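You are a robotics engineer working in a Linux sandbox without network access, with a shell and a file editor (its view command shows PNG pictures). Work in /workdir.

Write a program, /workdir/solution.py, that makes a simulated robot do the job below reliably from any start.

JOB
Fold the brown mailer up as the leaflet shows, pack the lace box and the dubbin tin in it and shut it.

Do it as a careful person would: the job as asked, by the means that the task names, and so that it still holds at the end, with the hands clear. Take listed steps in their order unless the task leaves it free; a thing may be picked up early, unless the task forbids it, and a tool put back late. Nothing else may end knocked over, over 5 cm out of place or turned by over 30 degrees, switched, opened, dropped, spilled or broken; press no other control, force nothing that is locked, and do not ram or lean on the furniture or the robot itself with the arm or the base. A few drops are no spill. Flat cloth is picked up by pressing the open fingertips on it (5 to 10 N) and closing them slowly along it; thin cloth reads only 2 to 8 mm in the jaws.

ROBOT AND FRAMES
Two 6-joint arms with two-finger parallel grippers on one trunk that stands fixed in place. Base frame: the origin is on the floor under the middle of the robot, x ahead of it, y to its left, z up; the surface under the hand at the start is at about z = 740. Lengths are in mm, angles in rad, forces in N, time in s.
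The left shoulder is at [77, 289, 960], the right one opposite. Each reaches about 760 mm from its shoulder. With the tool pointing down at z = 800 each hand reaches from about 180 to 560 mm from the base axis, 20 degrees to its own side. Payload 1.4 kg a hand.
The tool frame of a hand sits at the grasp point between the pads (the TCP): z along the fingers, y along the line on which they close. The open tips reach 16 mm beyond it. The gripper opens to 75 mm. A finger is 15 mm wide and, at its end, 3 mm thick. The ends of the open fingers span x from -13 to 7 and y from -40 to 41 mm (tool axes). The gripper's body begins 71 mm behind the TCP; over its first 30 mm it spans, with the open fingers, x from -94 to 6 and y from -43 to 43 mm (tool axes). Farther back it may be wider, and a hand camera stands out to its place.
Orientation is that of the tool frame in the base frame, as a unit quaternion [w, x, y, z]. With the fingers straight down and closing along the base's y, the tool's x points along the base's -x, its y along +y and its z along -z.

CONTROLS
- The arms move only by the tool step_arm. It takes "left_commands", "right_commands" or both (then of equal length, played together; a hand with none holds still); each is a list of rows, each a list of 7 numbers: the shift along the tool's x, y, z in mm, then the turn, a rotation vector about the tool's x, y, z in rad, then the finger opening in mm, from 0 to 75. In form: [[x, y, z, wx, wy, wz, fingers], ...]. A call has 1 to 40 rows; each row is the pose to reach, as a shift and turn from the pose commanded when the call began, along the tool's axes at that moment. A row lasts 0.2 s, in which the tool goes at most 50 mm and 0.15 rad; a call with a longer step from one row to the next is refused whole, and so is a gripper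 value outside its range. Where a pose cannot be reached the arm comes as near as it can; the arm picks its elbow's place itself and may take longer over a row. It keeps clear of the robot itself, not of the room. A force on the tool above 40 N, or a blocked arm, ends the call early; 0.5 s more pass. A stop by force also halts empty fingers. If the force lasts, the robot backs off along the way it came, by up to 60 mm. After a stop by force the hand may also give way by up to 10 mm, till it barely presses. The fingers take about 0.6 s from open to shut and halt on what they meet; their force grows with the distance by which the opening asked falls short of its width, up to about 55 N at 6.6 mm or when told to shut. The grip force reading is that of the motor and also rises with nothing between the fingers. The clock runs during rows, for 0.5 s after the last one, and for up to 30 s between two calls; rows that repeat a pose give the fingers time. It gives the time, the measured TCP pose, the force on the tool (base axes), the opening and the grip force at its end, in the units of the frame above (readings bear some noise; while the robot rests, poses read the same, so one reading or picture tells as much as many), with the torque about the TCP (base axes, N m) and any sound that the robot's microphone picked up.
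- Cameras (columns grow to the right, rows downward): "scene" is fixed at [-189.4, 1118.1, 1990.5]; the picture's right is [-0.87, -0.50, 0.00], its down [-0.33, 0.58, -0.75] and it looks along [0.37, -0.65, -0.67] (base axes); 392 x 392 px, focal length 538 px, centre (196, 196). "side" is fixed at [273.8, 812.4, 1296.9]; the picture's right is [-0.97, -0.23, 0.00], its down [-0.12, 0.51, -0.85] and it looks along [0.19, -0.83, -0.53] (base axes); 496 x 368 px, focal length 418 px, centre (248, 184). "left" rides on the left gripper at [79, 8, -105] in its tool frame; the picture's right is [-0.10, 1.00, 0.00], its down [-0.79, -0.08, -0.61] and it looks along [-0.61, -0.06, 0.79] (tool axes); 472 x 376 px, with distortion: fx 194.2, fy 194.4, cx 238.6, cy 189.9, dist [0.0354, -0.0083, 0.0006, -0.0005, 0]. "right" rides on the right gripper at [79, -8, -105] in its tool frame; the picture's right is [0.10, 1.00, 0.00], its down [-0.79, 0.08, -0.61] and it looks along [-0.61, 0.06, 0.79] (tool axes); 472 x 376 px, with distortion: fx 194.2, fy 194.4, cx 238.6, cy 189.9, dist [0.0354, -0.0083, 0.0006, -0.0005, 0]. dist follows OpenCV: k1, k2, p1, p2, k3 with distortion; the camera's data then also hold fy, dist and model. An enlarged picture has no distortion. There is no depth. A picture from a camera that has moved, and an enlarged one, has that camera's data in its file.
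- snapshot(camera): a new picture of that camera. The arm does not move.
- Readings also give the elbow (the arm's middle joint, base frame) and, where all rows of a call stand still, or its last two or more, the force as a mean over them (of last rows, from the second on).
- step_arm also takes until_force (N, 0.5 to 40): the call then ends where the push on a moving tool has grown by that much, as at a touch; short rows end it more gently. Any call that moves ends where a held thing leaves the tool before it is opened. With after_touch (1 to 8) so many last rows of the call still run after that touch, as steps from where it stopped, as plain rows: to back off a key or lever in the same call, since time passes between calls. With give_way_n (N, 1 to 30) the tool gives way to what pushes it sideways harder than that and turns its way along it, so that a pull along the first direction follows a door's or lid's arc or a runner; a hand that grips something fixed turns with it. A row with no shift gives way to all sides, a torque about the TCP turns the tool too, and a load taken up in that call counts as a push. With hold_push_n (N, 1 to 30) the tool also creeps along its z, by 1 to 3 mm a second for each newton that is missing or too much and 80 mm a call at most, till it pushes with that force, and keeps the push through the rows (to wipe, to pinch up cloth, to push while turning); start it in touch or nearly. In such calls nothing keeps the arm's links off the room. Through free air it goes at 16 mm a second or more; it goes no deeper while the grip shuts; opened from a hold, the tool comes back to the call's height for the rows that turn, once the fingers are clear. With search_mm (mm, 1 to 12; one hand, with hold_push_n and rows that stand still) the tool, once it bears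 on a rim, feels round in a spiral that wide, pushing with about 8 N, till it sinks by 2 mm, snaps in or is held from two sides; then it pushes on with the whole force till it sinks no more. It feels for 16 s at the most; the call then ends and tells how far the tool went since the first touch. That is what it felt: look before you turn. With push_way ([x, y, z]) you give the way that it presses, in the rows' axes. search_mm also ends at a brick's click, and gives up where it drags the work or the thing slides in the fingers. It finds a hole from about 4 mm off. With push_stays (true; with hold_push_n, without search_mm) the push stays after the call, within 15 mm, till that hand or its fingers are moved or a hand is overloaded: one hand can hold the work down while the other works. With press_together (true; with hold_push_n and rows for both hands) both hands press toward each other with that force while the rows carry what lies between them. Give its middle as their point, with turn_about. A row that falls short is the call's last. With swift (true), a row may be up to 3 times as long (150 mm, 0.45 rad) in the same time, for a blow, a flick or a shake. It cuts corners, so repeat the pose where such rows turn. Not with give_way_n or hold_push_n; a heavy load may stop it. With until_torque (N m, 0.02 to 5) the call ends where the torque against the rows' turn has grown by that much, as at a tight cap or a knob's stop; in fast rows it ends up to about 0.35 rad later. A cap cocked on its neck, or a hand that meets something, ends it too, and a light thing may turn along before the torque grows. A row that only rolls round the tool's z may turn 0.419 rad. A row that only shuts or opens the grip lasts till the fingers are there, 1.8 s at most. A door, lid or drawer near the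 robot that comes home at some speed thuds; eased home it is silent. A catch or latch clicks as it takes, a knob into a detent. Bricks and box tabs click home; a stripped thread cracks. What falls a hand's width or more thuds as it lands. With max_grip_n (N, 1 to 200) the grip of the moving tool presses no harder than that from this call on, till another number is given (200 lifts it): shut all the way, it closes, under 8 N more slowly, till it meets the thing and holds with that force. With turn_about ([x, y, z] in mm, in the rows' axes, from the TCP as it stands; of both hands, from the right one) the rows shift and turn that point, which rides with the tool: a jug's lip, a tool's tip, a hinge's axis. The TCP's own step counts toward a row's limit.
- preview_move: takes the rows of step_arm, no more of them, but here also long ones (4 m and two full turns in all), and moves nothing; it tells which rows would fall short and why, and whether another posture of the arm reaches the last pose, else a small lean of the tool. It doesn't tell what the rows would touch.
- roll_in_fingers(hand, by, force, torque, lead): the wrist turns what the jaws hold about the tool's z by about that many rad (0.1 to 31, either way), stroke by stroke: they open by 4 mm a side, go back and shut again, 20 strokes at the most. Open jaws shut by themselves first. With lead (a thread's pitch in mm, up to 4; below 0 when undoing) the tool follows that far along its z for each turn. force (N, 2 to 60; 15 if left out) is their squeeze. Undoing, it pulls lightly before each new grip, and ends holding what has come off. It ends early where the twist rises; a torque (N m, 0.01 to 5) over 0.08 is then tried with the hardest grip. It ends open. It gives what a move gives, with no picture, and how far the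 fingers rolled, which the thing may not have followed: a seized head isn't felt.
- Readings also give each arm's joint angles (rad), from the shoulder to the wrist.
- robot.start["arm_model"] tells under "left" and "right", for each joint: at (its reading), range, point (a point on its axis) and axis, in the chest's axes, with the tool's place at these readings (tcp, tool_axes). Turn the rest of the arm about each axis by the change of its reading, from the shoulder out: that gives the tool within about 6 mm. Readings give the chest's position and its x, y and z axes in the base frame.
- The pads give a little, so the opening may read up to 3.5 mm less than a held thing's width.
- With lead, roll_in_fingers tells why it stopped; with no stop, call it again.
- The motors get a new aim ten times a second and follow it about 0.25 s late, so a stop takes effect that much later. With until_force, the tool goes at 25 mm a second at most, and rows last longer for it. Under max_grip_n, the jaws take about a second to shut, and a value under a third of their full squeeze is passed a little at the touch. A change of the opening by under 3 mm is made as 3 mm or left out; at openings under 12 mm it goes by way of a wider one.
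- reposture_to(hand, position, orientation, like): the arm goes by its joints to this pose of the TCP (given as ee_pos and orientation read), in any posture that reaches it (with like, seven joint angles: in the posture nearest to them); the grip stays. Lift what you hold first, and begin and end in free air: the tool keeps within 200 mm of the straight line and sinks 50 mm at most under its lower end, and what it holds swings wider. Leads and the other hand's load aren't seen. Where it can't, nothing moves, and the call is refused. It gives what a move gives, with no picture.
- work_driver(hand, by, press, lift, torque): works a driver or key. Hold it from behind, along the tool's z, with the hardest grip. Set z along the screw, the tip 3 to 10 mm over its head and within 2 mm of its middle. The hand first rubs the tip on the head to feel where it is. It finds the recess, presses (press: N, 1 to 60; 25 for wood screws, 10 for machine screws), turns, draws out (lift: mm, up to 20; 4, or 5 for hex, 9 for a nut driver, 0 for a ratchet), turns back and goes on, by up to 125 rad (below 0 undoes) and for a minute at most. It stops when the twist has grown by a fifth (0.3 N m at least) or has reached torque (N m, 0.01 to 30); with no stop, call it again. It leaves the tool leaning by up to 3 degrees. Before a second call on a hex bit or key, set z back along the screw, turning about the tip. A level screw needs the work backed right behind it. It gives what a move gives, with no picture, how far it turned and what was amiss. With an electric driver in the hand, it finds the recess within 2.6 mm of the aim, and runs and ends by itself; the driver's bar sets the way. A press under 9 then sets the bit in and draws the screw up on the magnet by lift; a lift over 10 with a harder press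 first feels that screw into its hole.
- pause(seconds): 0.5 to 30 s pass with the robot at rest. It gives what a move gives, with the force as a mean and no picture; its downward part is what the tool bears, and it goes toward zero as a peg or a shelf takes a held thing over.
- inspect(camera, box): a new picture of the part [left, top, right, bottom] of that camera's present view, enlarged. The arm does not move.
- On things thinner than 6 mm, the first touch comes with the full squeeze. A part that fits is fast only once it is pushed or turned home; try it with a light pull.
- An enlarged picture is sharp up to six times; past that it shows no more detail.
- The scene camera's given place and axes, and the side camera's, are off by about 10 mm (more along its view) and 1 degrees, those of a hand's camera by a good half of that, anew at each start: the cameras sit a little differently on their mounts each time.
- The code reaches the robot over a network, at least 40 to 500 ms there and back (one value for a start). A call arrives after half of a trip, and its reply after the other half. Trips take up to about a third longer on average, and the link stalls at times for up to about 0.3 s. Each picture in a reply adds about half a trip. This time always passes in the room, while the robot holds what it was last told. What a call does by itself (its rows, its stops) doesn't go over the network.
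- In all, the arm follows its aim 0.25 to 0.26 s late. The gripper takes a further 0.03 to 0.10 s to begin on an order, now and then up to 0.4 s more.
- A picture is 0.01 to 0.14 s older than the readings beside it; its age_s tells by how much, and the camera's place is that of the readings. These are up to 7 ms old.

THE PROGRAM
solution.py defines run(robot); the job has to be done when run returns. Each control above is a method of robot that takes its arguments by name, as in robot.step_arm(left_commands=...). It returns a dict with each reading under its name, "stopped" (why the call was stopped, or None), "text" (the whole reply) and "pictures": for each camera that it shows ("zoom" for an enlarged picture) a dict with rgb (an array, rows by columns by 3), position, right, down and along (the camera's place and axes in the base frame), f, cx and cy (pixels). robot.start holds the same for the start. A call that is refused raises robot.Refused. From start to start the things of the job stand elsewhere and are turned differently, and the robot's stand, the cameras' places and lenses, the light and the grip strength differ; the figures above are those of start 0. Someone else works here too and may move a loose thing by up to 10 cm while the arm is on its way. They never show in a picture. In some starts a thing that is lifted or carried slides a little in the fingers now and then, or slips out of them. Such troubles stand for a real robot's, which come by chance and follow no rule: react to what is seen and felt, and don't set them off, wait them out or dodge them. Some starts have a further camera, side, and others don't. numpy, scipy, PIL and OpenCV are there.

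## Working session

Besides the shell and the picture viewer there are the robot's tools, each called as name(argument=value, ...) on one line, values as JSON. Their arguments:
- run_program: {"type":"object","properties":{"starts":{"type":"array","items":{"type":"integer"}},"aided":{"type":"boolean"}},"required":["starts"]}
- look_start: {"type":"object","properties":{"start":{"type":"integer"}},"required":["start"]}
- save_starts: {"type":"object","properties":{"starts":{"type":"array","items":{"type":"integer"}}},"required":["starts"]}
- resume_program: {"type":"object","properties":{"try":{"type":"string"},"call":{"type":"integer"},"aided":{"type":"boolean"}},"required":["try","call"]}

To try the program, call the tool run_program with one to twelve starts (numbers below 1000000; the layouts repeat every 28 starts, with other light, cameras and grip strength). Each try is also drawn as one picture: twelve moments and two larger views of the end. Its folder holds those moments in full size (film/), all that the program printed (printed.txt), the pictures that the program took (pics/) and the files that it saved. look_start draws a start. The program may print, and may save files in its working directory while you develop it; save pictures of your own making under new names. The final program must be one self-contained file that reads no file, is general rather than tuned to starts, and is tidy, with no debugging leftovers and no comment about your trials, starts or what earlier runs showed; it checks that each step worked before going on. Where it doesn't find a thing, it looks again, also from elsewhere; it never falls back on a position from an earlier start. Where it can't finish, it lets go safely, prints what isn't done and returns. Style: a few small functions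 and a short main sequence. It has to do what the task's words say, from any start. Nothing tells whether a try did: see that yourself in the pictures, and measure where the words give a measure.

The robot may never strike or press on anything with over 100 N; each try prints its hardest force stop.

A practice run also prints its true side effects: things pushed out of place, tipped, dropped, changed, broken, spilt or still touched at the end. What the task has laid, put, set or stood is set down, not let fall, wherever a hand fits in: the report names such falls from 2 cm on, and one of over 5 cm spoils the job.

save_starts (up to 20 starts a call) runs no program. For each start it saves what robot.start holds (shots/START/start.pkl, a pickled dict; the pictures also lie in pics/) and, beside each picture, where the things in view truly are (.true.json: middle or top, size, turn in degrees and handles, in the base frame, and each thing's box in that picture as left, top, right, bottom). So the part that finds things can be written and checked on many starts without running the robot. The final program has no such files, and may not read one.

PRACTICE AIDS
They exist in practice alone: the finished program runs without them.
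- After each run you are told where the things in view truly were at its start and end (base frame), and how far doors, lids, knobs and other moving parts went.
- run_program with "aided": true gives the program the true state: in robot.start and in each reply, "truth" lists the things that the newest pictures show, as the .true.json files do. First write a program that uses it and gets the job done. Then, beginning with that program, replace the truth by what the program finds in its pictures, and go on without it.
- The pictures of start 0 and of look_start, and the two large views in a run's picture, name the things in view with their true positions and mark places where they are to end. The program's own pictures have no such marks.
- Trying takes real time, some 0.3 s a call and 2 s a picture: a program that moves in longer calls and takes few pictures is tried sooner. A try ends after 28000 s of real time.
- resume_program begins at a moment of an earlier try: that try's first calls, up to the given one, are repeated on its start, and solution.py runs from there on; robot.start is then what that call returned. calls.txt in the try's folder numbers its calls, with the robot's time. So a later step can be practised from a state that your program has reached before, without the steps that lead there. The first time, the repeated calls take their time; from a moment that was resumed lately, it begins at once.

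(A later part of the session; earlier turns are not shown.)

```bash
cd /workdir; ls; wc -l src/*.py; cat src/a_geom.py src/b_arm.py
```

```text
__pycache__
b.sh
cache
cal2.pkl
cal41.pkl
clear.py
dev
drift.py
dry.py
ends.py
entry.py
fin.sh
geo.py
hist.py
jumps.py
kit.py
last.py
lg.py
mont.py
old
ov.py
p.sh
path.py
pics
press.py
runs
shots
shots.py
sides.py
solution.py
src
start0
surveys.py
t.py
t1.py
t2.py
t3.py
t4.py
t5.py
t6.py
t7.py
t8.py
t9.py
tucks.py
v
wing.py
   81 src/a_geom.py
  220 src/b_arm.py
  166 src/c_vis.py
   37 src/d_card.py
  100 src/dev.py
  173 src/e_see.py
  276 src/f_bench.py
  222 src/g_fold.py
  132 src/h_lid.py
  158 src/i_pack.py
  137 src/w_main.py
    5 src/x_all.py
    6 src/x_clear.py
   27 src/x_probe.py
   22 src/x_res.py
 1762 total
"""Folds the brown mailer, packs the lace box and the dubbin tin in it and shuts it."""
import re
from contextlib import contextmanager, suppress
from functools import partial

import cv2
import numpy as np
from scipy.ndimage import map_coordinates
from scipy.optimize import least_squares
from scipy.spatial.transform import Rotation

inv, norm = np.linalg.inv, np.linalg.norm


class Failed(Exception):
    """A step that could not be completed."""


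def tries(count, complaint):
    """Counts the tries of a step, which leaves the loop once it has worked."""
    yield from range(count)
    raise Failed(complaint)


# ---------------------------------------------------------------- poses

def pose(p=(0, 0, 0), R=np.eye(3)):
    T = np.eye(4)
    T[:3, :3], T[:3, 3] = R, p
    return T


def rot(v):
    return cv2.Rodrigues(np.array(v, float))[0]


def rotvec(R):
    return Rotation.from_matrix(R).as_rotvec()


def rx(deg):
    return rot([np.radians(deg), 0, 0])


def ry(deg):
    return rot([0, np.radians(deg), 0])


def rz(deg):
    return rot([0, 0, np.radians(deg)])


def apply(T, P):
    return np.asarray(P, float) @ T[:3, :3].T + T[:3, 3]


def twist(x):
    """A small displacement: three shifts in mm and three turns in degrees."""
    return pose(x[:3], rot(np.radians(x[3:6])))


def untwist(T):
    return np.r_[T[:3, 3], np.degrees(rotvec(T[:3, :3]))]


def between(A, B, t):
    return pose(A[:3, 3] + t * (B[:3, 3] - A[:3, 3]), A[:3, :3] @ rot(t * rotvec(A[:3, :3].T @ B[:3, :3])))


def above(T, up):
    return pose((0, 0, up)) @ T


def heading(T):
    return np.degrees(np.arctan2(T[1, 0], T[0, 0]))


def wrap(deg):
    return (deg + 180) % 360 - 180


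# ---------------------------------------------------------------- arms

SIDE = {'left': 1, 'right': -1}
OTHER = {'left': 'right', 'right': 'left'}
Q_LOW = np.array([-2.58, -1.535, .035, -1.535, .035, -2.059])
Q_HIGH = np.array([3.02, 2.059, 3.054, 1.535, 3.106, 2.059])
MASSES = [(1, (0, 0, 132), 1.47), (2, (-54, 0, 121), .98), (3, (-54, 0, 58), .47), (4, (0, 0, 5), .4), (5, (0, 0, 60), .75)]
SOFTNESS = np.array([.0038, .004, .0035, .056, .05, .05])
FLEX = np.radians([.05, .05, .05, .4, .4, .4])
DOWN = np.diag([-1., 1, -1])
TIP = pose((0, 0, 16))
HULL = np.array([(x, s * y, z) for x, y, z in ((6, 62, -68), (-70, 62, -68), (-94, 43, -95), (125, 25, -135)) for s in (-1, 1)])


def joint_axes(s):
    return np.array([(0, 0, -s), (0, 1, 0), (0, 1, 0), (0, 1, 0), (-s, 0, 0), (0, 0, -s)], float)


def links(s, q):
    """The frames of the six links and of the TCP; s is 1 for the left arm and -1 for the right."""
    places = [(60, 300 * s, 960), (20, 0, 0), (0, 0, 264), (-60, 0, 245), (0, 0, 74), (0, 0, 0)]
    T, out = np.eye(4), []
    for p, axis, angle in zip(places, joint_axes(s), q - [0, 0, 0, 0, np.pi / 2, 0]):
        T = T @ pose(p, rot(axis * angle))
        out.append(T)
    return out + [T @ pose((44, 0, 166.6))]


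def solve_joints(s, T):
    """The joint angles for a TCP pose, and their margin in rad (negative where it is out of reach)."""
    R = T[:3, :3]
    w = T[:3, 3] - R @ [44, 0, 166.6] - [60, 300 * s, 960]
    azimuth = np.arctan2(w[1], w[0])
    Z = rot([0, 0, -azimuth])
    w, z = Z @ w, Z @ R[:, 2]
    pitch, yaw = np.arctan2(z[0], z[2]) % (2 * np.pi), np.arcsin(np.clip(z[1], -1, 1))
    r, u, fore = w[0] - 74 * np.sin(pitch) - 20, w[2] - 74 * np.cos(pitch), np.hypot(60, 245)
    c = (r * r + u * u - 264 ** 2 - fore ** 2) / (2 * 264 * fore)
    bend = np.arccos(np.clip(c, -1, 1))
    shoulder = np.arctan2(r, u) - np.arctan2(fore * np.sin(bend), 264 + fore * np.cos(bend))
    elbow = bend + np.arctan2(60, 245)
    M = (rot([0, pitch, 0]) @ rot([-yaw, 0, 0])).T @ Z @ R
    q = np.array([-s * azimuth, shoulder, elbow, pitch - shoulder - elbow, np.pi / 2 + s * yaw, -s * np.arctan2(M[1, 0], M[0, 0])])
    return q, min((q - Q_LOW).min(), (Q_HIGH - q).min(), bend - .3 if c < 1 else .7 - c)


def gravity_torque(s, q):
    L = links(s, q)
    weights = np.array([[*apply(L[k], p), 1] for k, p, _ in MASSES]) * np.array([[m] for *_, m in MASSES])
    beyond = np.cumsum(weights[::-1], 0)[::-1]
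    torque = np.zeros(6)
    for j in range(1, 5):
        x, y, _ = beyond[j - 1, :3] - beyond[j - 1, 3] * L[j][:3, 3]
        torque[j] = L[j][:3, :3] @ joint_axes(s)[j] @ [-y, x, 0] * 9.81e-3
    return torque


class Arm:
    """One arm with its errors: joint zeros (6), camera mount (6), foot (3) and sag (2)."""
    SPREAD = np.array([2.] * 6 + [4, 6, 7, 1.5, 1.5, 2.] + [3, 6, 1.5] + [.02, .2])

    def __init__(self, name, start):
        self.name, self.s, self.errors = name, SIDE[name], np.zeros(17)
        self.given_mount = inv(self.read(start)) @ camera_pose(start['pictures'][name])
        self.command, self.gap, self.adrift = self.read(start), 75, False

    def read(self, reply):
        w, x, y, z = reply[self.name + '_orientation']
        return pose(reply[self.name + '_ee_pos'], Rotation.from_quat([x, y, z, w]).as_matrix())

    def joints(self, reply):
        return np.delete(np.array(reply[self.name + '_joint angles'], float), 2)

    def bend(self, q, e):
        give = np.repeat([.05 + e[15], .5 + e[16]], 3)
        return np.radians(e[:6] + give * gravity_torque(self.s, q))

    def true(self, q, e=None):
        """Where the fingertips really are at these joint readings."""
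        e = self.errors if e is None else e
        return pose(e[12:15]) @ links(self.s, q + self.bend(q, e))[-1] @ TIP

    def mount(self, e=None):
        """The camera in the fingertip frame."""
        return inv(TIP) @ self.given_mount @ twist((self.errors if e is None else e)[6:12])

    def solve(self, T):
        """The joint readings that put the fingertips at T, and their margin."""
        q, margin = solve_joints(self.s, pose(-self.errors[12:15]) @ T @ inv(TIP))
        q = q - self.bend(q, self.errors)
        return q, min(margin, (q - Q_LOW).min(), (Q_HIGH - q).min())

    def aim(self, T):
        """The command that puts the fingertips at T; at the edge of the arm's reach the hand is tipped a little."""
        for tip in sorted(range(-12, 13), key=abs):
            q, margin = self.solve(pose(T[:3, 3], ry(tip) @ T[:3, :3]))
            if margin > 0:
                if tip: print('   tipped', tip, np.round(T[:3, 3]))  #dev
                return links(self.s, q)[-1]
        print('unreachable', np.round(T[:3, 3]), np.round(q * 10, 1))  #dev
        raise Failed(f'the {self.name} hand cannot reach its work')

    def ease(self, T):
        """The margin of the joints at T; negative also where the hand would meet the robot's platform."""
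        q, margin = self.solve(T)
        P = apply(links(self.s, q)[-1] @ TIP, HULL)
        return -1 if ((P[:, 0] < 160) & (P[:, 2] < 880)).any() else margin

    def torques(self, q, force, point=(0, 0, 0)):
        L = links(self.s, q)
        tip = apply(L[-1] @ TIP, point)
        return np.array([L[j][:3, :3] @ axis @ np.cross(tip - L[j][:3, 3], force) for j, axis in enumerate(joint_axes(self.s))]) / 1000

    def pressing(self, T, force, point=(0, 0, 0)):
        """The pose to ask for so that the soft arm, with its fingertips at T, presses with this force at a point of them."""
        q = self.solve(T)[0]
        return self.true(q + SOFTNESS * self.torques(q, force, point))

    def target(self):
        return self.true(solve_joints(self.s, self.command)[0])

    def swing(self, A, B):
        """A path from A to B that is straight in the joints."""
        a, b = self.solve(A)[0], self.solve(B)[0]
        return [self.true(a + (b - a) * t) for t in np.linspace(0, 1, int(abs(a - b).max() / .1) + 2)[1:-1]] + [B]


def spaced(A, path, step, turn):
    out = []
    for B in path:
        n = int(max(norm(B[:3, 3] - A[:3, 3]) / step, norm(rotvec(A[:3, :3].T @ B[:3, :3])) / turn) - 1e-6) + 1
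        out += [between(A, B, (k + 1) / n) for k in range(n)]
        A = B
    return out


class Rig:
    """Both arms, moved by the true poses of their fingertips."""

    def __init__(self, robot):
        self.robot, self.reply, self.clicks = robot, robot.start, 0
        self.arms = {h: Arm(h, robot.start) for h in SIDE}
        self.gains = {camera: balance(picture) for camera, picture in robot.start['pictures'].items()}

    def at(self, h):
        arm, q = self.arms[h], self.arms[h].joints(self.reply)
        return arm.true(q + FLEX * arm.torques(q, self.force(h)))

    def gap(self, h):
        return self.reply[h + '_finger_gap']

    def force(self, h):
        return np.array(self.reply[h + '_contact_force'])

    def move(self, paths, gaps=None, step=30, turn=.12, rest=0, **options):
        """Plays paths (hand: pose or list of poses) together; returns why the robot stopped, if it did."""
        rows = {}
        for h in {**paths, **(gaps or {})}:
            arm, path = self.arms[h], paths.get(h)
            arm.gap = (gaps or {}).get(h, arm.gap)
            path = [] if path is None else spaced(arm.target(), path if isinstance(path, list) else [path], step, turn)
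            rows[h] = spaced(arm.command, map(arm.aim, path), 49.5, .149) or [arm.command]
        n = max(map(len, rows.values())) + rest
        return self.follow({h: (r + r[-1:] * n)[:n] for h, r in rows.items()}, options)

    def follow(self, rows, options, again=2):
        """A stop slackens a hand that is holding still; it presses anew, and the rows go on if the stop was its own."""
        idle = {h: arm.command for h, arm in self.arms.items() if h not in rows}
        stop, rest = self.play({h: r[:40] for h, r in rows.items()}, options), {h: r[40:] for h, r in rows.items()}
        if self.reply['stopped'] and idle:
            self.play({h: [between(self.arms[h].command, T, t) for t in (.3, .6, .8, .95)] for h, T in idle.items()}, {})
            cause = re.search(r'row (\d+) \((left|right)', stop)
            if again and cause and cause[2] in idle:
                rest = {h: spaced(self.arms[h].command, r[min(int(cause[1]), len(r)) - 1:], 45, .14) for h, r in rows.items()}
                return self.follow(rest, options, again - 1)
        return stop or (self.follow(rest, options, again) if any(rest.values()) else None)

    def play(self, rows, options):
        commands = {}
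        for h, path in rows.items():
            steps = [inv(self.arms[h].command) @ T for T in path]
            commands[h + '_commands'] = [np.r_[T[:3, 3], rotvec(T[:3, :3]), self.arms[h].gap].tolist() for T in steps]
        self.reply = self.robot.step_arm(**commands, **options)
        self.clicks += str(self.reply.get('heard')).count('click')
        short = {key.split()[0]: text for key, text in self.reply.items() if 'out of reach' in key}
        last = min([int(re.search(r'\d+', text)[0]) for text in short.values()], default=0)
        for h, arm in self.arms.items():
            if self.reply['stopped']:
                arm.command, arm.adrift = arm.read(self.reply), True
            elif h in short:
                arm.command, arm.adrift = arm.aim(arm.pressing(self.at(h), -self.force(h))), True
            elif h in rows:
                arm.command = rows[h][last - 1]
        return self.reply['stopped'] or short

    def resettle(self, h):
        """After a stop or a row that fell short, the commanded pose is known only roughly; this sets it anew."""
        arm = self.arms[h]
        x, y, z, w = Rotation.from_matrix(arm.command[:3, :3]).as_quat()
        with suppress(self.robot.Refused):
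            self.reply = self.robot.reposture_to(hand=h, position=arm.command[:3, 3].tolist(), orientation=[w, x, y, z],
                                                 like=list(self.reply[h + '_joint angles']))
            arm.adrift = False

    def look(self, camera):
        """A new picture; that of a hand's camera carries the arm's joint readings."""
        picture = dict(self.robot.snapshot(camera=camera)['pictures'][camera])
        picture['rgb'] = (picture['rgb'] * self.gains[camera]).astype(np.float32)
        if camera in SIDE:
            picture.update(hand=camera, joints=self.arms[camera].joints(self.reply))
        return picture

    def eye(self, picture, e=None):
        """Where the camera of this picture really was."""
        if 'hand' not in picture:
            return camera_pose(picture)
        arm = self.arms[picture['hand']]
        return arm.true(picture['joints'], e) @ arm.mount(e)
```

```bash
cd /workdir; cat src/h_lid.py src/w_main.py
```

```text
# ---------------------------------------------------------------- the lid

OPEN = -27


def lid_point(lid, along, depth, x=0.):
    """The place that lies so far along the lid from its hinge and so far in front of it; lid is its angle from upright."""
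    s, c = np.sin(np.radians(lid)), np.cos(np.radians(lid))
    return np.array([x, 59 - along * s - depth * c, 61.5 + along * c - depth * s])


def tuck_point(lid, tuck, r, x, behind=0.):
    s, c = np.sin(np.radians(tuck)), np.cos(np.radians(tuck))
    return lid_point(lid, 114.4 + r * c + behind * s, r * s - behind * c, x)


def astride(bench, h, p, slope, back=0., pad=0.):
    """The pose in which the jaws, coming from the side, straddle a panel that slopes forward by so much from upright."""
    return bench.frame @ pose(p * [-SIDE[h], 1, 1], rx(slope)) @ hand(h, (0, 0, 0), 60, 0, 90) @ pose((0, -pad * SIDE[h], -back))


def crease_wing(bench, h, tight=15):
    """The near finger sweeps a wing round onto the lid, and the jaws pinch it down, so that it springs back to square."""
    def jaws(x, depth, gap=56):
        slope = np.interp(x - 2 * min(depth, 0), (78, 110, 170), (-28, -16, 0))
        return astride(bench, h, lid_point(OPEN, 58, depth, x), slope, pad=-gap / 2), gap

    bench.travel({h: jaws(190, -12)[0]}, {h: 56})
    bench.move({h: [jaws(165, -26)[0], jaws(126, -24)[0]]}, step=14)
    swept = bench.lead(h, [jaws(122, 8), jaws(110, 24), jaws(94, 32), jaws(78, 33), jaws(70, 33, 40), jaws(54, 29, 34)])
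    if swept:
        for _ in range(3):
            if not bench.move({h: jaws(54, tight - 1.5, tight)[0]}, {h: tight}, step=5, rest=22):
                break
        note(bench, 'pinched', h)  #dev
        bench.move({h: jaws(60, 36, 48)[0]}, {h: 48}, step=8)
    bench.move({h: [jaws(x, 36, 48)[0] for x in (110, 190)] if swept else jaws(190, 8)[0]}, step=14)
    note(bench, 'wing off', h)  #dev
    return swept


def crease_tuck(bench, h):
    """Takes the tuck by its corner and folds it past square."""
    def grip(lid, tuck, back=0):
        return astride(bench, h, tuck_point(lid, tuck, 28, 63), max(lid + tuck, back / 8 - 5), back)

    bench.travel({h: grip(OPEN, 12, 75)}, {h: 56})
    bench.move({h: grip(OPEN, 12)}, step=14, rest=1)
    bench.move({}, {h: 0}, rest=6, max_grip_n=25)
    log(bench, 'gripped', h)  #dev
    stop = bench.move({h: [grip(lid, tuck) for lid, tuck in zip(np.linspace(OPEN, -38, 9), np.linspace(12, 108, 9))]}, turn=.1, rest=16)
    note(bench, 'folded', h)  #dev
    bench.move({h: [grip(-35, 86), grip(-30, 62)]}, turn=.1)
    bench.move({}, {h: 40}, rest=3, max_grip_n=200)
    bench.move({h: grip(-30, 62, 90)}, step=14)
    note(bench, 'tuck off', h)  #dev
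    return not stop


def pin_wall(bench, h):
    """Nudges a side wall, which shows just where it stands, and pins the mailer by that wall's narrow top."""
    tilt = (50, 5)
    for k in tries(4, 'the mailer could not be pinned by its side wall'):
        bench.travel({h: bench.spot(h, (125, 0, 80), tilt)}, {h: 0})
        bench.move({h: [bench.spot(h, (x, 0, 46), tilt) for x in (114, 96)]}, step=8, rest=1)
        bench.M = bench.M @ pose((SIDE[h] * (101 - bench.where(h)[0]), 0, 0))
        log(bench, 'nudged', h)  #dev
        bench.move({h: [bench.spot(h, (108, 0, z), tilt) for z in (50, 75)]}, step=12)
        with suppress(Failed):
            return bench.hold(h, (92.5 - k, 0, 61), tilt, 19, 14)


def raise_lid(bench, h):
    """Lifts a lid that has sprung half open, with the fingertips under its tuck."""
    lid = bench.angles['lid']
    way = [lid_point(lid, 124, 42, x) for x in (140, 66)] + [lid_point(a, 124, 24, 66) for a in np.linspace(lid - 6, 0, 6)] + [lid_point(12, 124, 34, 140)]
    bench.travel({h: bench.spot(h, way[0], (55, 7))}, {h: 0})
    bench.move({h: [bench.spot(h, p, (55, 7)) for p in way[1:]]}, step=12)
    note(bench, 'raised', h)  #dev


def lower_lid(bench, h):
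    """Pushes the lid half way down, which takes its wings inside the side walls; tells whether they went in."""
    tilt = (55, 0)
    bench.travel({h: bench.spot(h, lid_point(OPEN, 92, -30, 150), (55, 8))}, {h: 0})
    bench.move({h: bench.spot(h, lid_point(OPEN, 92, -30, 50), tilt)}, step=16)
    for lid in (-20, 0, 15, 30, 45, 60):
        bench.move({h: bench.spot(h, lid_point(lid, 92, -5, 50), tilt)}, step=9)
        log(bench, f'lid {lid}', h)  #dev
    bench.move({h: [bench.spot(h, lid_point(35, 100, -25, x), tilt) for x in (60, 130)]}, step=14)
    note(bench, 'let go', h)  #dev
    bench.travel({h: bench.spot(h, (180, 0, 215), (15,))})
    views, angles = bench.views((h,)), {**bench.angles, 'lid': 20}
    M, bench.angles = fit_mailer(views, relocate(views, bench.M, angles), angles, {'lid': 12})
    log(bench, f'half {bench.angles["lid"]:.0f} {untwist(inv(bench.M) @ M)}')  #dev
    return bench.angles['lid'] > 13 and abs(heading(inv(bench.M) @ M)) < 7


def square_wings(bench):
    """Nudges both wings inward at once, so that they pass the tops of the side walls."""
    ways = {h: [bench.spot(h, lid_point(bench.angles['lid'], 66, 40, x), (55, 5)) for x in (140, 72, 140)] for h in SIDE}
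    bench.travel({h: way[0] for h, way in ways.items()}, dict.fromkeys(SIDE, 0))
    bench.move({h: way[1:] for h, way in ways.items()}, step=8)
    log(bench, 'wings squared')  #dev


def tuck_in(bench, h, x=-35):
    """The open jaws straddle the lid's front crease: one finger folds the tuck under, the other lowers the lid."""
    def jaws(lid, tuck):
        gap, push = np.interp(tuck, (75, 113, 126), (75, 43, 36)), np.interp(tuck, (66, 100), (0, 3))
        return bench.spot(h, tuck_point(lid, tuck, 33, x, 2), (14, max(lid + tuck / 2 - 90, 5), 90), (0, push, 0), -gap / 2), gap

    def on_lid(lid, gap, newtons=0):
        return bench.spot(h, lid_point(lid, 85, -3, x + lid - 70), (14, 15, 90), (0, 0, -newtons), gap / 2)

    bench.travel({h: above(jaws(25, 50)[0], 20)}, {h: 75})
    bench.lead(h, [jaws(*angles) for angles in ((38, 60), (51, 66), (52, 82), (52, 98), (52, 109))])
    for more in (0, 6):
        if bench.lead(h, [jaws(lid, tuck + more) for lid, tuck in ((53, 115), (60, 115), (68, 111))], most=10):
            break
    bench.move({h: on_lid(79, 43)}, step=7)
    note(bench, 'turned', h, 21.5)  #dev
    bench.move({h: on_lid(81, 70)}, {h: 70}, step=5)
    for lid, n in ((85, 0), (90, 3), (90, 12)):
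        bench.move({h: on_lid(lid, 70, n)}, step=5, rest=3)
        log(bench, f'press {lid} {n}', h, 35)  #dev
    bench.move({h: [on_lid(89, 70), above(on_lid(89, 70), 90)]}, step=12)
    note(bench, 'off', h)  #dev




# ---------------------------------------------------------------- the job

def make_room(bench):
    """laying the flat mailer out"""
    find_blank(bench)
    take_bearings(bench)
    for item in (LACE_BOX, TIN):
        clear_away(bench, item)
    find_blank(bench)
    lay_out(bench)
    take_bearings(bench)


def raise_front_and_back(bench):
    """raising the front and back walls"""
    h = bench.lid_hand
    for _ in tries(4, 'the back wall does not stay up'):
        if bench.angles.get('back', 0) < 15:
            crease_ends(bench, h, OTHER[h])
        if fold_back(bench, h):
            bench.angles.update({'back': 80, 'lid': -30, 'left back ear': -28, 'right back ear': -28})
        bench.survey({'back': 15, 'lid': 15, 'front': 6}, 260)
        if bench.angles['back'] > 62 and bench.angles['lid'] < -10:
            break
    for _ in tries(4, 'the front wall does not stay up'):
        if fold_front(bench, OTHER[h]):
            bench.angles.update({'front': 90, 'left front ear': -38, 'right front ear': -38})
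        bench.measure(SIDE, {'front': 20, 'back': 6, 'lid': 6})
        if bench.angles['front'] > 70:
            break
        bench.rise({h: 140})


def turn_ears_in(bench):
    """turning the ears in"""
    for h in SIDE:
        ears = [h + ' front ear', h + ' back ear']
        for _ in tries(3, f'the {h} ears do not stay in'):
            with pinned(bench, OTHER[h]):
                fold_ears(bench, h)
            bench.angles.update(dict.fromkeys(ears, 88))
            bench.survey({'front': 6, 'back': 6, 'lid': 6})
            if all(bench.shows(ear, -30, 0, 30) for ear in ears):
                break


SIDE_SHAPES = {'flat': (0, 0, 8), 'raised': (48, 3, 12), 'curled': (50, 40, 65), 'rolled': (90, 90, 90)}


def lock_sides(bench):
    """rolling and locking the side walls"""
    for h in ('right', 'left'):
        parts, before, shape = [f'{h} {part}' for part in ('outer', 'top', 'inner')], bench.clicks, 'flat'
        for k in tries(5, f'the {h} wall does not lock'):
            with pinned(bench, OTHER[h]):
                if shape == 'flat':
                    raise_flap(bench, h, h + ' inner', 165, 229, -16, 80)
                if k > 0 or h == 'right':
                    square_walls(bench, h)
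                (raise_side if shape in ('flat', 'raised') else catch_side)(bench, h)
                roll_side(bench, h)
                log(bench, f'side {bench.clicks - before} clicks', h)  #dev
            bench.angles.update(zip(parts, SIDE_SHAPES['rolled']), front=90, back=89, lid=OPEN)
            bench.survey({'lid': 6})
            shape = max(SIDE_SHAPES, key=lambda name: bench.match(zip(parts, SIDE_SHAPES[name])))
            print('   shape', shape, [bench.match(zip(parts, v)) for v in SIDE_SHAPES.values()])  #dev
            bench.angles.update(zip(parts, SIDE_SHAPES[shape]))
            if bench.clicks >= before + 2 and shape == 'rolled':
                break


def crease_lid(bench):
    """folding the lid's wings and tuck"""
    for h, name, crease, rest, rivals in (('left', 'left wing', crease_wing, 92, (0, 10)), ('right', 'right wing', crease_wing, 92, (0, 10)),
                                          ('right', 'tuck', crease_tuck, 57, (10, 25, 35))):
        for _ in tries(4, f'the {name} does not stay folded'):
            with pinned(bench, OTHER[h], (15, -2), 10, 0):
                creased = crease(bench, h)
            bench.angles[name] = rest
            bench.survey({'lid': 6, 'tuck': 6})
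            if bench.shows(name, *rivals) and creased:
                break


def pack_lace_box(bench):
    """packing the lace box"""
    pack(bench, LACE_BOX)


def pack_tin(bench):
    """packing the dubbin tin"""
    pack(bench, TIN)


def shut(bench):
    """shutting the lid"""
    for _ in tries(5, 'the lid does not stay shut'):
        pin_wall(bench, 'left')
        if 35 < bench.angles['lid'] < 70:
            raise_lid(bench, 'right')
        if bench.angles['lid'] >= 70 or lower_lid(bench, 'right'):
            tuck_in(bench, 'right')
            bench.angles.update(lid=70, tuck=80)
        bench.move({'left': [bench.spot('left', p, (50, 5)) for p in ((95, -5, 63), (110, -5, 110))]})
        bench.survey({'lid': 25, 'tuck': 11})
        if bench.angles['lid'] > 84:
            return
        if bench.angles['lid'] < 13:
            square_wings(bench)
            bench.survey({'lid': 6})


STEPS = [make_room, raise_front_and_back, turn_ears_in, lock_sides, crease_lid, pack_lace_box, pack_tin, shut]


def stand_clear(bench):
    """Sets down what a hand still carries, lets go and lifts both hands off the work."""
    for h, arm in bench.arms.items():
        with suppress(Failed, bench.robot.Refused):
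            if arm.gap == 0 and bench.gap(h) > 12:
                bench.move({h: above(bench.at(h), TABLE - bench.at(h)[2, 3])}, step=5, until_force=8)
            bench.move({h: bench.at(h)}, {h: min(bench.gap(h) + 14, 75)}, rest=3, max_grip_n=200)
            bench.rise({h: max(TABLE + 130 - bench.at(h)[2, 3], 20)})


def run(robot):
    bench = Bench(robot)
    for k, step in enumerate(STEPS):
        try:
            step(bench)
        except Exception as trouble:
            stand_clear(bench)
            print(f'Stopped: {trouble}. Not done: {", ".join(left.__doc__ for left in STEPS[k:])}.')
            return
    print('The mailer is folded, packed and shut.')
```

```bash
cd /workdir; cat src/i_pack.py src/f_bench.py
```

```text
# ---------------------------------------------------------------- packing

SEARCH = [((360, -60, 200), 0, 15, 0), ((280, -50, 210), 0, 0, -50), ((440, -50, 250), 0, 15, 50), ((150, -70, 220), 0, 0, 0), ((360, -50, 210), 0, 0, 0)]


def find_item(bench, item):
    """Looks for the item from one place after another."""
    h = item['hand']
    for view in SEARCH:
        bench.travel({h: on_table([400, 0, -90]) @ hand(h, *view)}, {h: 75})
        c = bench.look(h)
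        X = see_item(c, bench.eye(c), item)
        if X is not None:
            return X
    raise Failed(f'the {item["name"]} is not to be seen')


def grasp_pose(bench, item, X):
    """The easiest grasp of the item, if there is one. In and beside the folded mailer the camera is on the outside."""
    def ease(T):
        return min(arm.ease(T), arm.ease(above(T, 60)), .4) - .03 * abs(arm.solve(T)[0][5])

    arm, out = bench.arms[item['hand']], abs(apply(inv(bench.M), X[:3, 3])[0])
    grasps = [X @ pose((0, 0, 4), rz(turn) @ DOWN) for turn in item['turns']]
    if bench.angles and out < 190:
        return max(grasps, key=lambda T: T[1, 0] * arm.s) @ pose(R=ry(-35 * (out > 90)))
    T = max(grasps, key=ease)
    return T if ease(T) > .06 else None


def draw_in(bench, item, X):
    """Slides an item that lies too near or too far for a grasp; the fingertip presses behind its middle, lest it tip over."""
    def at(p, up, force=(0, 0, 0)):
        x, y = p - (60, 300 * SIDE[h])
        tip = np.interp(np.hypot(x, y), (170, 330, 480, 620), (-18, 0, 18, 42))
        return bench.arms[h].pressing(on_table([*p, np.degrees(np.arctan2(y, x)) - 90]) @ hand(h, (0, 0, 14 + up), 0, tip, 20), np.array(force))

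    h = item['hand']
    bench.travel({h: at(X[:2, 3], 60)}, {h: 75})
    closer = see_item(*bench.views((h,))[0], item)
    middle = (X if closer is None else closer)[:2, 3]
    way = (item['waits'] - middle) / norm(item['waits'] - middle)
    log(bench, f'draw {X[:2, 3]} {middle} {closer is None} ' + things(bench))  #dev
    drag(bench, h, at, middle - 14 * way, middle + 126 * way, 6)


def holds(bench, item):
    return 12 < bench.gap(item['hand']) < item['width'] + 7


def take(bench, item, T, gap):
    """Comes down over the item and closes on it; tells whether it is held."""
    h = item['hand']
    if bench.lead(h, [(above(T, up), gap) for up in (25, 0)], 2):
        bench.move({}, {h: 0}, rest=7, max_grip_n=item['squeeze'])
        return holds(bench, item)


def let_go(bench, item, height):
    h = item['hand']
    bench.move({}, {h: item['width'] + 14}, rest=3, max_grip_n=200)
    T = bench.arms[h].target()
    bench.move({h: [above(T, 10), above(T, TABLE + height - T[2, 3])]}, step=20)


def pick(bench, item, X):
    """Takes the item off the table, looking again from just above it."""
    h = item['hand']
    for _ in tries(8, f'the {item["name"]} could not be picked up'):
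        T = grasp_pose(bench, item, X)
        if T is None:
            draw_in(bench, item, X)
            X = find_item(bench, item)
            continue
        bench.travel({h: above(T, 70)}, {h: 75})
        X = see_item(*bench.views((h,))[0], item)
        note(bench, f'pick {T[:2, 3]} {None if X is None else (X[:2, 3], round(heading(X)))} ' + things(bench))  #dev
        X = find_item(bench, item) if X is None else X
        T = grasp_pose(bench, item, X)
        if T is not None and norm((T - bench.at(h))[:2, 3]) < 22 and abs(heading(inv(T) @ bench.at(h))) < 35:
            if take(bench, item, T, 75):
                return bench.move({h: above(bench.arms[h].target(), 13)}, step=7)
            let_go(bench, item, 75)


def clear_away(bench, item):
    """Sets the item down to one side, unless it is there already; gives its pose there."""
    h = item['hand']
    for _ in tries(5, f'the {item["name"]} could not be moved out of the way'):
        X = find_item(bench, item)
        if abs(X[1, 3]) > 420:
            return X
        pick(bench, item, X)
        R = bench.arms[h].target()[:3, :3]
        T = pose((*item['waits'], TABLE + 4), rz(45 * SIDE[h]) @ R if R[2, 2] > -.9 else DOWN)
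        if not bench.move({h: above(T, 13)}, step=20) and holds(bench, item):
            bench.move({h: above(T, -1)}, step=5, rest=1)
        let_go(bench, item, 65)


def over_box(bench, item, x, z):
    """A place on the item's way into the mailer; it passes in front of the lid's wing."""
    return bench.spot(item['hand'], (x, np.interp(z, (35, 85), (item['y'], -19)), z), (0, 0, 90))


def carry_over(bench, item):
    """Carries the held item over the side wall; gives how far off the middle of the pads it sits, or None if it is lost."""
    h = item['hand']
    if bench.move({h: [over_box(bench, item, 260, 13), over_box(bench, item, 215, 85)]}, step=20, rest=1) or not holds(bench, item):
        return None
    X = see_item(*bench.views((h,))[0], item, bench.at(h)[2, 3] - 4, .3)
    seat = 0 if X is None else np.clip(apply(inv(bench.at(h)), X[:3, 3])[0], -30, 30)
    log(bench, f'seat {seat} {X is None} ' + things(bench), h)  #dev
    if bench.move({h: over_box(bench, item, item['way'][0] - seat, 85)}, rest=1) or not holds(bench, item):
        return None
    bench.measure((h,))
    bench.lead(h, [(over_box(bench, item, item['way'][0] - seat, z), 0) for z in (70, 32)], 2, 8)
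    return seat


def set_in(bench, item, seat):
    """Lowers the held item to the mailer's floor, at its place there."""
    h = item['hand']
    bench.lead(h, [(over_box(bench, item, x - seat, 11), 0) for x in item['way']], 1.5, 8)
    bench.move({h: above(bench.arms[h].target(), -8)}, step=4, rest=1)


def look_inside(bench, item):
    """The item's pose in the mailer's frame, if it lies in the mailer."""
    h = item['hand']
    bench.move({h: [bench.spot(h, (15, -22, 172), (12, 10, 90)), bench.spot(h, (15, -8, 172), (12, 10))]}, {h: 75})
    X = see_item(*bench.measure((h,))[0], item, TABLE + CARD, .3)
    log(bench, f'inside {None if X is None else (apply(inv(bench.M), X[:3, 3]), round(heading(inv(bench.M) @ X)))} ' + things(bench))  #dev
    bench.move({h: bench.spot(h, (200, -30, 172), (12, 10))})
    return inv(bench.M) @ X if X is not None and (abs(apply(inv(bench.M), X[:3, 3])[:2]) < [88, 55]).all() else None


def pack(bench, item):
    """Sets the item in the mailer; one that ends where the wings or the tuck must come down is set anew."""
    h, inside = item['hand'], None
    for _ in tries(6, f'the {item["name"]} is not at its place in the mailer'):
        if inside is None:
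            pick(bench, item, clear_away(bench, item))
            seat = carry_over(bench, item)
        else:
            T = grasp_pose(bench, item, bench.M @ inside)
            bench.move({h: [bench.spot(h, (x, -25, 150), (12, 10, 90)) for x in (200, 40)] + [above(T, 120), above(T, 70)]}, {h: item['width'] + 14})
            seat = 0 if take(bench, item, T, item['width'] + 14) else None
        if seat is not None:
            set_in(bench, item, seat)
        let_go(bench, item, 148)
        inside = look_inside(bench, item)
        bench.survey()
        square_up(bench)
        if inside is not None:
            corners, (low, high) = apply(inside, item['corners'])[:, :2], item['room']
            if (corners > low).all() and (corners < high).all():
                return
# ---------------------------------------------------------------- working on the mailer

class Bench(Rig):
    """The arms and the mailer. Places are measured from the middle of the mailer's floor, along those of its axes
    that point most nearly to the moving hand's own side (x) and away from the robot (y)."""

    def __init__(self, robot):
        super().__init__(robot)
        self.M, self.angles, self.series, self.seen = on_table([400, 50, 0]), {}, [], []
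        self.near = self.far = None

    @property
    def frame(self):
        return self.M @ pose(R=rz(-90 - 90 * round(heading(self.M) / 90)))

    @property
    def lid_hand(self):
        """The hand on whose side the lid lies."""
        return 'left' if abs(heading(self.M)) < 90 else 'right'

    def spot(self, h, p, tilt, force=(0, 0, 0), pad=0.):
        """The pose that puts the fingertips, or the pad this far outward of their middle, at p, pressing with this force."""
        point = np.array([0, pad * SIDE[h], 0])
        T = self.frame @ hand(h, p, *tilt) @ pose(-point)
        return self.arms[h].pressing(T, self.frame[:3, :3] @ (np.array(force) * [-SIDE[h], 1, 1]), point)

    def where(self, h, pad=0.):
        return apply(inv(self.frame) @ self.at(h), (0, pad * SIDE[h], 0)) * [-SIDE[h], 1, 1]

    def push(self, h):
        """The force with which the hand pushes."""
        return self.force(h) @ self.frame[:3, :3] * [SIDE[h], -1, -1]

    def travel(self, poses, gaps=None):
        """Swings the hands through free air."""
        self.move({h: self.arms[h].swing(self.arms[h].target(), T) for h, T in poses.items()}, gaps, step=45, turn=.14)
        for h in poses:
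            if self.arms[h].adrift and max(map(norm, map(self.force, SIDE))) < 10:
                self.resettle(h)

    def rise(self, heights):
        """Ceases to press before lifting, so that the hand drags nothing along."""
        self.move({h: [self.at(h), above(self.at(h), up)] for h, up in heights.items()}, step=20)

    def hold(self, h, p, tilt, newtons, height=50, brace=0):
        """Comes down on the card and pins it to the table."""
        p = np.array([*p, 0.][:3])
        self.travel({h: self.spot(h, p + [0, 0, height], tilt)}, {h: 0})
        self.move({h: self.spot(h, p + [0, 0, 12], tilt)}, step=20)
        for n in np.arange(0, newtons + 10, 3.):
            self.move({h: self.spot(h, p + [0, 0, 3], tilt, (-brace * n / newtons, 0, -n))}, step=4)
            if -self.push(h)[2] > newtons - 2:
                break
        if -self.push(h)[2] < newtons / 3:
            raise Failed('the mailer could not be pinned to the table')

    def lead(self, h, stages, near=3., most=12):
        """Leads the hand through stages (pose, gap), making up for the lag of the soft arm, unless it meets a firm stop."""
        lag = np.zeros(3)
        for T, gap in stages:
            for _ in range(3):
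                self.move({h: pose(lag) @ T}, {h: gap}, step=8, turn=.08)
                miss = (T - self.at(h))[:3, 3]
                if norm(self.push(h)) > most:
                    return False
                if norm(miss) < near:
                    break
                lag = np.clip(lag + .7 * miss, -14, 14)
            log(self, f'lead lag{lag}', h)  #dev
        return True

    def views(self, cameras):
        return [(c, self.eye(c)) for c in map(self.look, cameras)]

    def measure(self, hands, doubt=None, near=600):
        """Updates the mailer's place and the doubted crease angles from the hands' cameras; gives the views."""
        views = self.views(hands)
        self.M, self.angles = fit_mailer(views, self.M, self.angles, doubt or {}, near)
        return views

    def survey(self, doubt=None, out=200):
        """Takes both hands to the sides and measures the mailer from there, anew if it has shifted."""
        for _ in tries(4, 'the mailer is not to be seen in the shape that it should have by now'):
            self.travel({h: self.spot(h, (out, -30, 130), (15,)) for h in SIDE})
            self.seen, before = self.views(SIDE), self.M
            self.M, self.angles = fit_mailer(self.seen, relocate(self.seen, self.M, self.angles), self.angles, doubt or {})
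            log(self, f'  survey {self.M[:2, 3]} {heading(self.M):.1f} {[(k, round(self.angles[k])) for k in doubt or {}]} {likeness(self.seen, self.M, self.angles)[1]:.2f}')  #dev
            if norm((self.M - before)[:2, 3]) < 30 and likeness(self.seen, self.M, self.angles)[1] < .25:
                return

    def match(self, angles):
        """How well the last survey agrees with these crease angles."""
        return likeness(self.seen, self.M, {**self.angles, **dict(angles)})[0]

    def shows(self, name, *rivals):
        """Whether the last survey shows this panel at its supposed angle rather than at any of the rival ones."""
        scores = [self.match({name: angle}) for angle in (self.angles[name], *rivals)]
        print('   shows', name, np.array(scores[1:]) - scores[0])  #dev
        return scores[0] + 100 > max(scores)


def drag(bench, h, at, start, goal, newtons, height=45):
    """Slides a thing under one fingertip; at(place, height, force) gives the fingertip's poses."""
    line = np.linspace(start, goal, int(norm(goal - start) / 10) + 2)
    force = np.array([*(goal - start) / norm(goal - start) * .4, -1]) * newtons
    bench.travel({h: at(start, height)}, {h: 0})
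    bench.move({h: [at(start, up) for up in (20, 6)] + [at(start, 0, force * [0, 0, k]) for k in (.1, .5, 1)] + [at(p, 0, force) for p in line] +
                [at(goal, 0, force * k) for k in (1, .6, .2)] + [at(goal, up) for up in (15, height)]}, step=40)


def pin(bench, h, p, up=0., force=(0, 0, 0)):
    """The leaning fingertip over the place p of the table, turned so that the hand stays in reach."""
    swing = SIDE[h] * np.clip((p[0] - 380) * .3, -45, 30)
    return bench.arms[h].pressing(on_table([*p[:2], swing - 90]) @ hand(h, (0, 0, up), 40), np.array(force))


def slide(bench, shift):
    start = apply(bench.M, (0, 20, 0))[:2]
    h = 'left' if start[1] + shift[1] / 2 > 0 else 'right'
    bench.travel({h: pin(bench, h, start, 45), OTHER[h]: aside(OTHER[h])})
    drag(bench, h, partial(pin, bench, h), start, start + shift, 10)
    bench.M = pose((*shift, 0)) @ bench.M


def best_stroke(M, turn, near, far):
    """The hand and the arc along which it can turn the blank the farthest by pushing one of its edges."""
    best = (0, 0)
    for p, n in zip(*rim(OUTLINE, 8)):
        lever, start = np.sign(turn) * np.cross(n, p)[2], p + 12 * n
        if lever > 90 and cv2.pointPolygonTest(OUTLINE.astype(np.float32), tuple(start[:2]), True) < -11:
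            arc = np.array([rz(a) @ M[:3, :3] @ start for a in np.linspace(0, turn + np.sign(turn) * 750 / lever, int(abs(turn) / 3) + 4)])
            x, y, _ = (arc + M[:3, 3]).T
            for h, s in SIDE.items():
                fine = (x > max(190, near + 12)) & (x < min(563, far - 60)) & (np.hypot(x - 60, y - 300 * s) < 560)
                count = np.cumprod(fine & (s * arc[:, 1] > np.interp(abs(arc[:, 0]), (60, 130, 190), (100, 70, 30)))).sum()
                if (count, lever) > best[:2]:
                    best = count, lever, h, arc[:count] + M[:3, 3]
    return best[2:]


def swivel(bench, turn):
    """Turns the flat blank about one fingertip, which pins its middle, by pushing an edge with the other."""
    h, arc = best_stroke(bench.M, turn, bench.near, bench.far)
    o, middle = OTHER[h], bench.M[:3, 3]

    def at(p, up, force=(0, 0, 0)):
        T = on_table([*p[:2], -90]) @ hand(h, (0, 0, up), 8, np.interp(p[0], (190, 260, 400, 550), (-28, -10, 0, 30)), 35)
        return bench.arms[h].pressing(T, np.array(force))

    pull = np.gradient(arc, axis=0)
    pull = 3 * pull / norm(pull, axis=1)[:, None] - [0, 0, 3]
    pushes = [at(arc[0], up) for up in (25, 10, 2, -3)] + [at(p, -3, f) for p, f in zip(arc[[0, *range(len(arc))]], [(0, 0, -3), *pull])]
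    pins = [pin(bench, o, middle, up) for up in (20, 6)] + [pin(bench, o, middle, 0, (0, 0, -n)) for n in np.minimum(7, 1 + 3 * np.arange(len(pushes) - 2))]
    bench.travel({h: at(arc[0], 50), o: pin(bench, o, middle, 40)}, {h: 0, o: 0})
    bench.move({h: pushes + [at(arc[-1], up) for up in (-3, -3, 10, 50)], o: pins + [pins[-1]] + [pin(bench, o, middle, up) for up in (0, 15, 50)]}, step=45)


def lookout(bench, h, out=150):
    """A pose beside the mailer from which the hand's camera sees it."""
    x, y = np.clip(bench.M[:2, 3], [340, -60], [420, 120])
    return on_table([x, y, -90]) @ hand(h, (out, -30, 130), 15)


def find_blank(bench):
    """Finds the flat blank with the hands' cameras; failing that, from farther off and with the scene camera too."""
    for out, cameras in ((150, SIDE), (280, [*SIDE, 'scene'])):
        bench.travel({h: lookout(bench, h, out) for h in SIDE})
        views = bench.views(cameras)
        M, share = search_blank(views)
        print(f'   blank {share:.2f}', M[:2, 3], heading(M))  #dev
        if share > .45:
            bench.M = fit_mailer(views[:2], M, {}, {})[0] if bench.series else M
            return
    raise Failed('the flat mailer is not to be seen')


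VIEWS = [((110, -40, 130), 0, 0, 0), ((60, 10, 90), 35, 0, 0), ((30, -30, 90), 45, 0, 70), ((60, -20, 110), 10, 25, 100),
         ((40, -60, 100), 0, 35, 40), ((90, 0, 80), 20, -15, 20), ((110, 20, 90), 20, 0, -50), ((20, 0, 70), 25, -5, 40)]


def aside(h):
    return pose((320, SIDE[h] * 380, 920), DOWN)


def sight_blank(bench, h):
    """Views of the flat blank from several sides."""
    arm, views = bench.arms[h], []
    middle = on_table([*np.clip(bench.M[:2, 3], [370, -60], [430, 110]), -90])
    for T in (middle @ hand(h, *view) for view in VIEWS):
        if arm.solve(T)[1] > .08:
            bench.move({h: arm.swing(arm.target(), T)}, step=40, rest=2)
            c = bench.look(h)
            E = bench.eye(c)
            M = search_blank([(c, E)], heading(bench.M) + np.arange(-8, 9, 4))[0]
            fit = (M is not None and fit_outline(c, inv(E) @ M)) or fit_outline(c, inv(E) @ bench.M)
            views += [(c, *fit)] if fit else []
    bench.travel({h: aside(h)})
    return views


def take_bearings(bench):
    """Calibrates the arms and their cameras on the flat blank, and sees how much room the table has."""
    for _ in tries(3, 'the cameras could not be calibrated on the flat mailer'):
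        bench.travel({h: aside(h) for h in SIDE}, {h: 75 for h in SIDE})
        left, right = sight_blank(bench, 'left'), sight_blank(bench, 'right')
        if min(len(left), len(right)) >= 3:
            M, misses = calibrate(bench, bench.series + [left + right])
            print('   bearings', len(left), len(right), M[:2, 3], heading(M), misses)  #dev
            if np.mean(misses < 2.5) > .75:
                bench.series.append([view for view, miss in zip(left + right, misses) if miss < 2.5])
                bench.M = M if misses.max() < 2.5 else calibrate(bench, bench.series)[0]
                bench.near, bench.far = free_stretch([(c, bench.eye(c)) for views in bench.series for c, _, _ in views])
                return
        find_blank(bench)


def lay_out(bench):
    """Brings the flat blank between the hands with its lid to one side, keeping it off the leaflet."""
    s = SIDE[bench.lid_hand]
    for _ in tries(16, 'the flat mailer would not slide into place'):
        turn = wrap(90 - 90 * s - heading(bench.M))
        extent = max((OUTLINE @ rz(heading(bench.M) + a)[0, :2]).max() for a in np.linspace(0, turn, 20))
        shift = [np.clip(bench.far - 18 - extent, 280 if abs(turn) > 20 else 332, 370), -40 * s] - bench.M[:2, 3]
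        log(bench, f'lay {shift} {turn:.0f} far {bench.far} near {bench.near}')  #dev
        if norm(shift) > (14 if abs(turn) < 5 else 40) or shift[0] < -15:
            slide(bench, shift)
        elif abs(turn) >= 5:
            swivel(bench, turn)
        else:
            return
        find_blank(bench)


def polar(hinge, r, angle, under=0., y=0.):
    """The point of a flap that is r from its hinge (x, z) and so far under it, and the way in which the flap rises."""
    s, c = np.sin(np.radians(angle)), np.cos(np.radians(angle))
    return np.array([hinge[0] + r * c + under * s, y, hinge[1] + r * s - under * c]), np.array([-s, 0, c])


def prise(bench, h, hinge, edge, y, lean, push, fade):
    """The pad of the outer finger pushes a flap's edge toward its hinge and carries it up, till it slips off.
    The push lessens on the way, to nothing at the angle fade."""
    def at(p, force=(0, 0, 0)):
        return bench.spot(h, p, (lean,), force, 37.5)

    def arc(angle):
        p, up = polar((hinge, low), edge - hinge, angle, y=y)
        return at(p, up * min(4, angle / 4) + np.array([-up[2], 0, up[0]]) * push * (1 - angle / fade))

    bench.travel({h: at((edge + 9, y, 45))}, {h: 75})
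    bench.move({h: [at((edge + 9, y, z)) for z in (20, 8, 3, -1, -3)]})
    for z in (-6, -8, -10, -12):
        bench.move({h: at((edge + 9, y, z))}, step=2, rest=1)
        if bench.push(h)[2] < -3:
            break
    low = bench.where(h, 37.5)[2]
    bench.move({h: [at((edge, y, low), (-4, 0, -3)), at((edge, y, low), (-push, 0, -3))]}, step=5)
    log(bench, f'  low {z} {low:.1f}', h, 37.5)  #dev
    for first in (0, 18, 36):
        bench.move({h: [arc(first + angle) for angle in (6, 12, 18)]}, step=3.5)
        p = bench.where(h, 37.5)
        print('   arc', first + 18, p, bench.push(h))  #dev
        if np.hypot(p[0] - hinge, p[2] - low) < edge - hinge - 12:
            break
    bench.move({h: [at(p + [2, 0, 0]), at((edge + 12, y, p[2] + 5)), at((edge + 20, y, 70))]}, step=15)


def raise_flap(bench, h, name, hinge, edge, y, fade=150):
    """Creases a flap that lies flat, until the fingertips fit under it."""
    for k in tries(10, f'the {name} flap would not come off the table'):
        bench.travel({h: bench.spot(h, (edge - 25, -10, 85), (40, 20))}, {h: 0})
        bench.angles[name] = 8 * (k > 0)
        bench.measure((h,), {name: 11} if k else {}, 260)
        if bench.angles[name] > (10.5 if k == 1 else 8):
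            return
        prise(bench, h, hinge, edge, y, *((8, 24, fade) if k % 2 == 0 else (30, 14, 150)))
```

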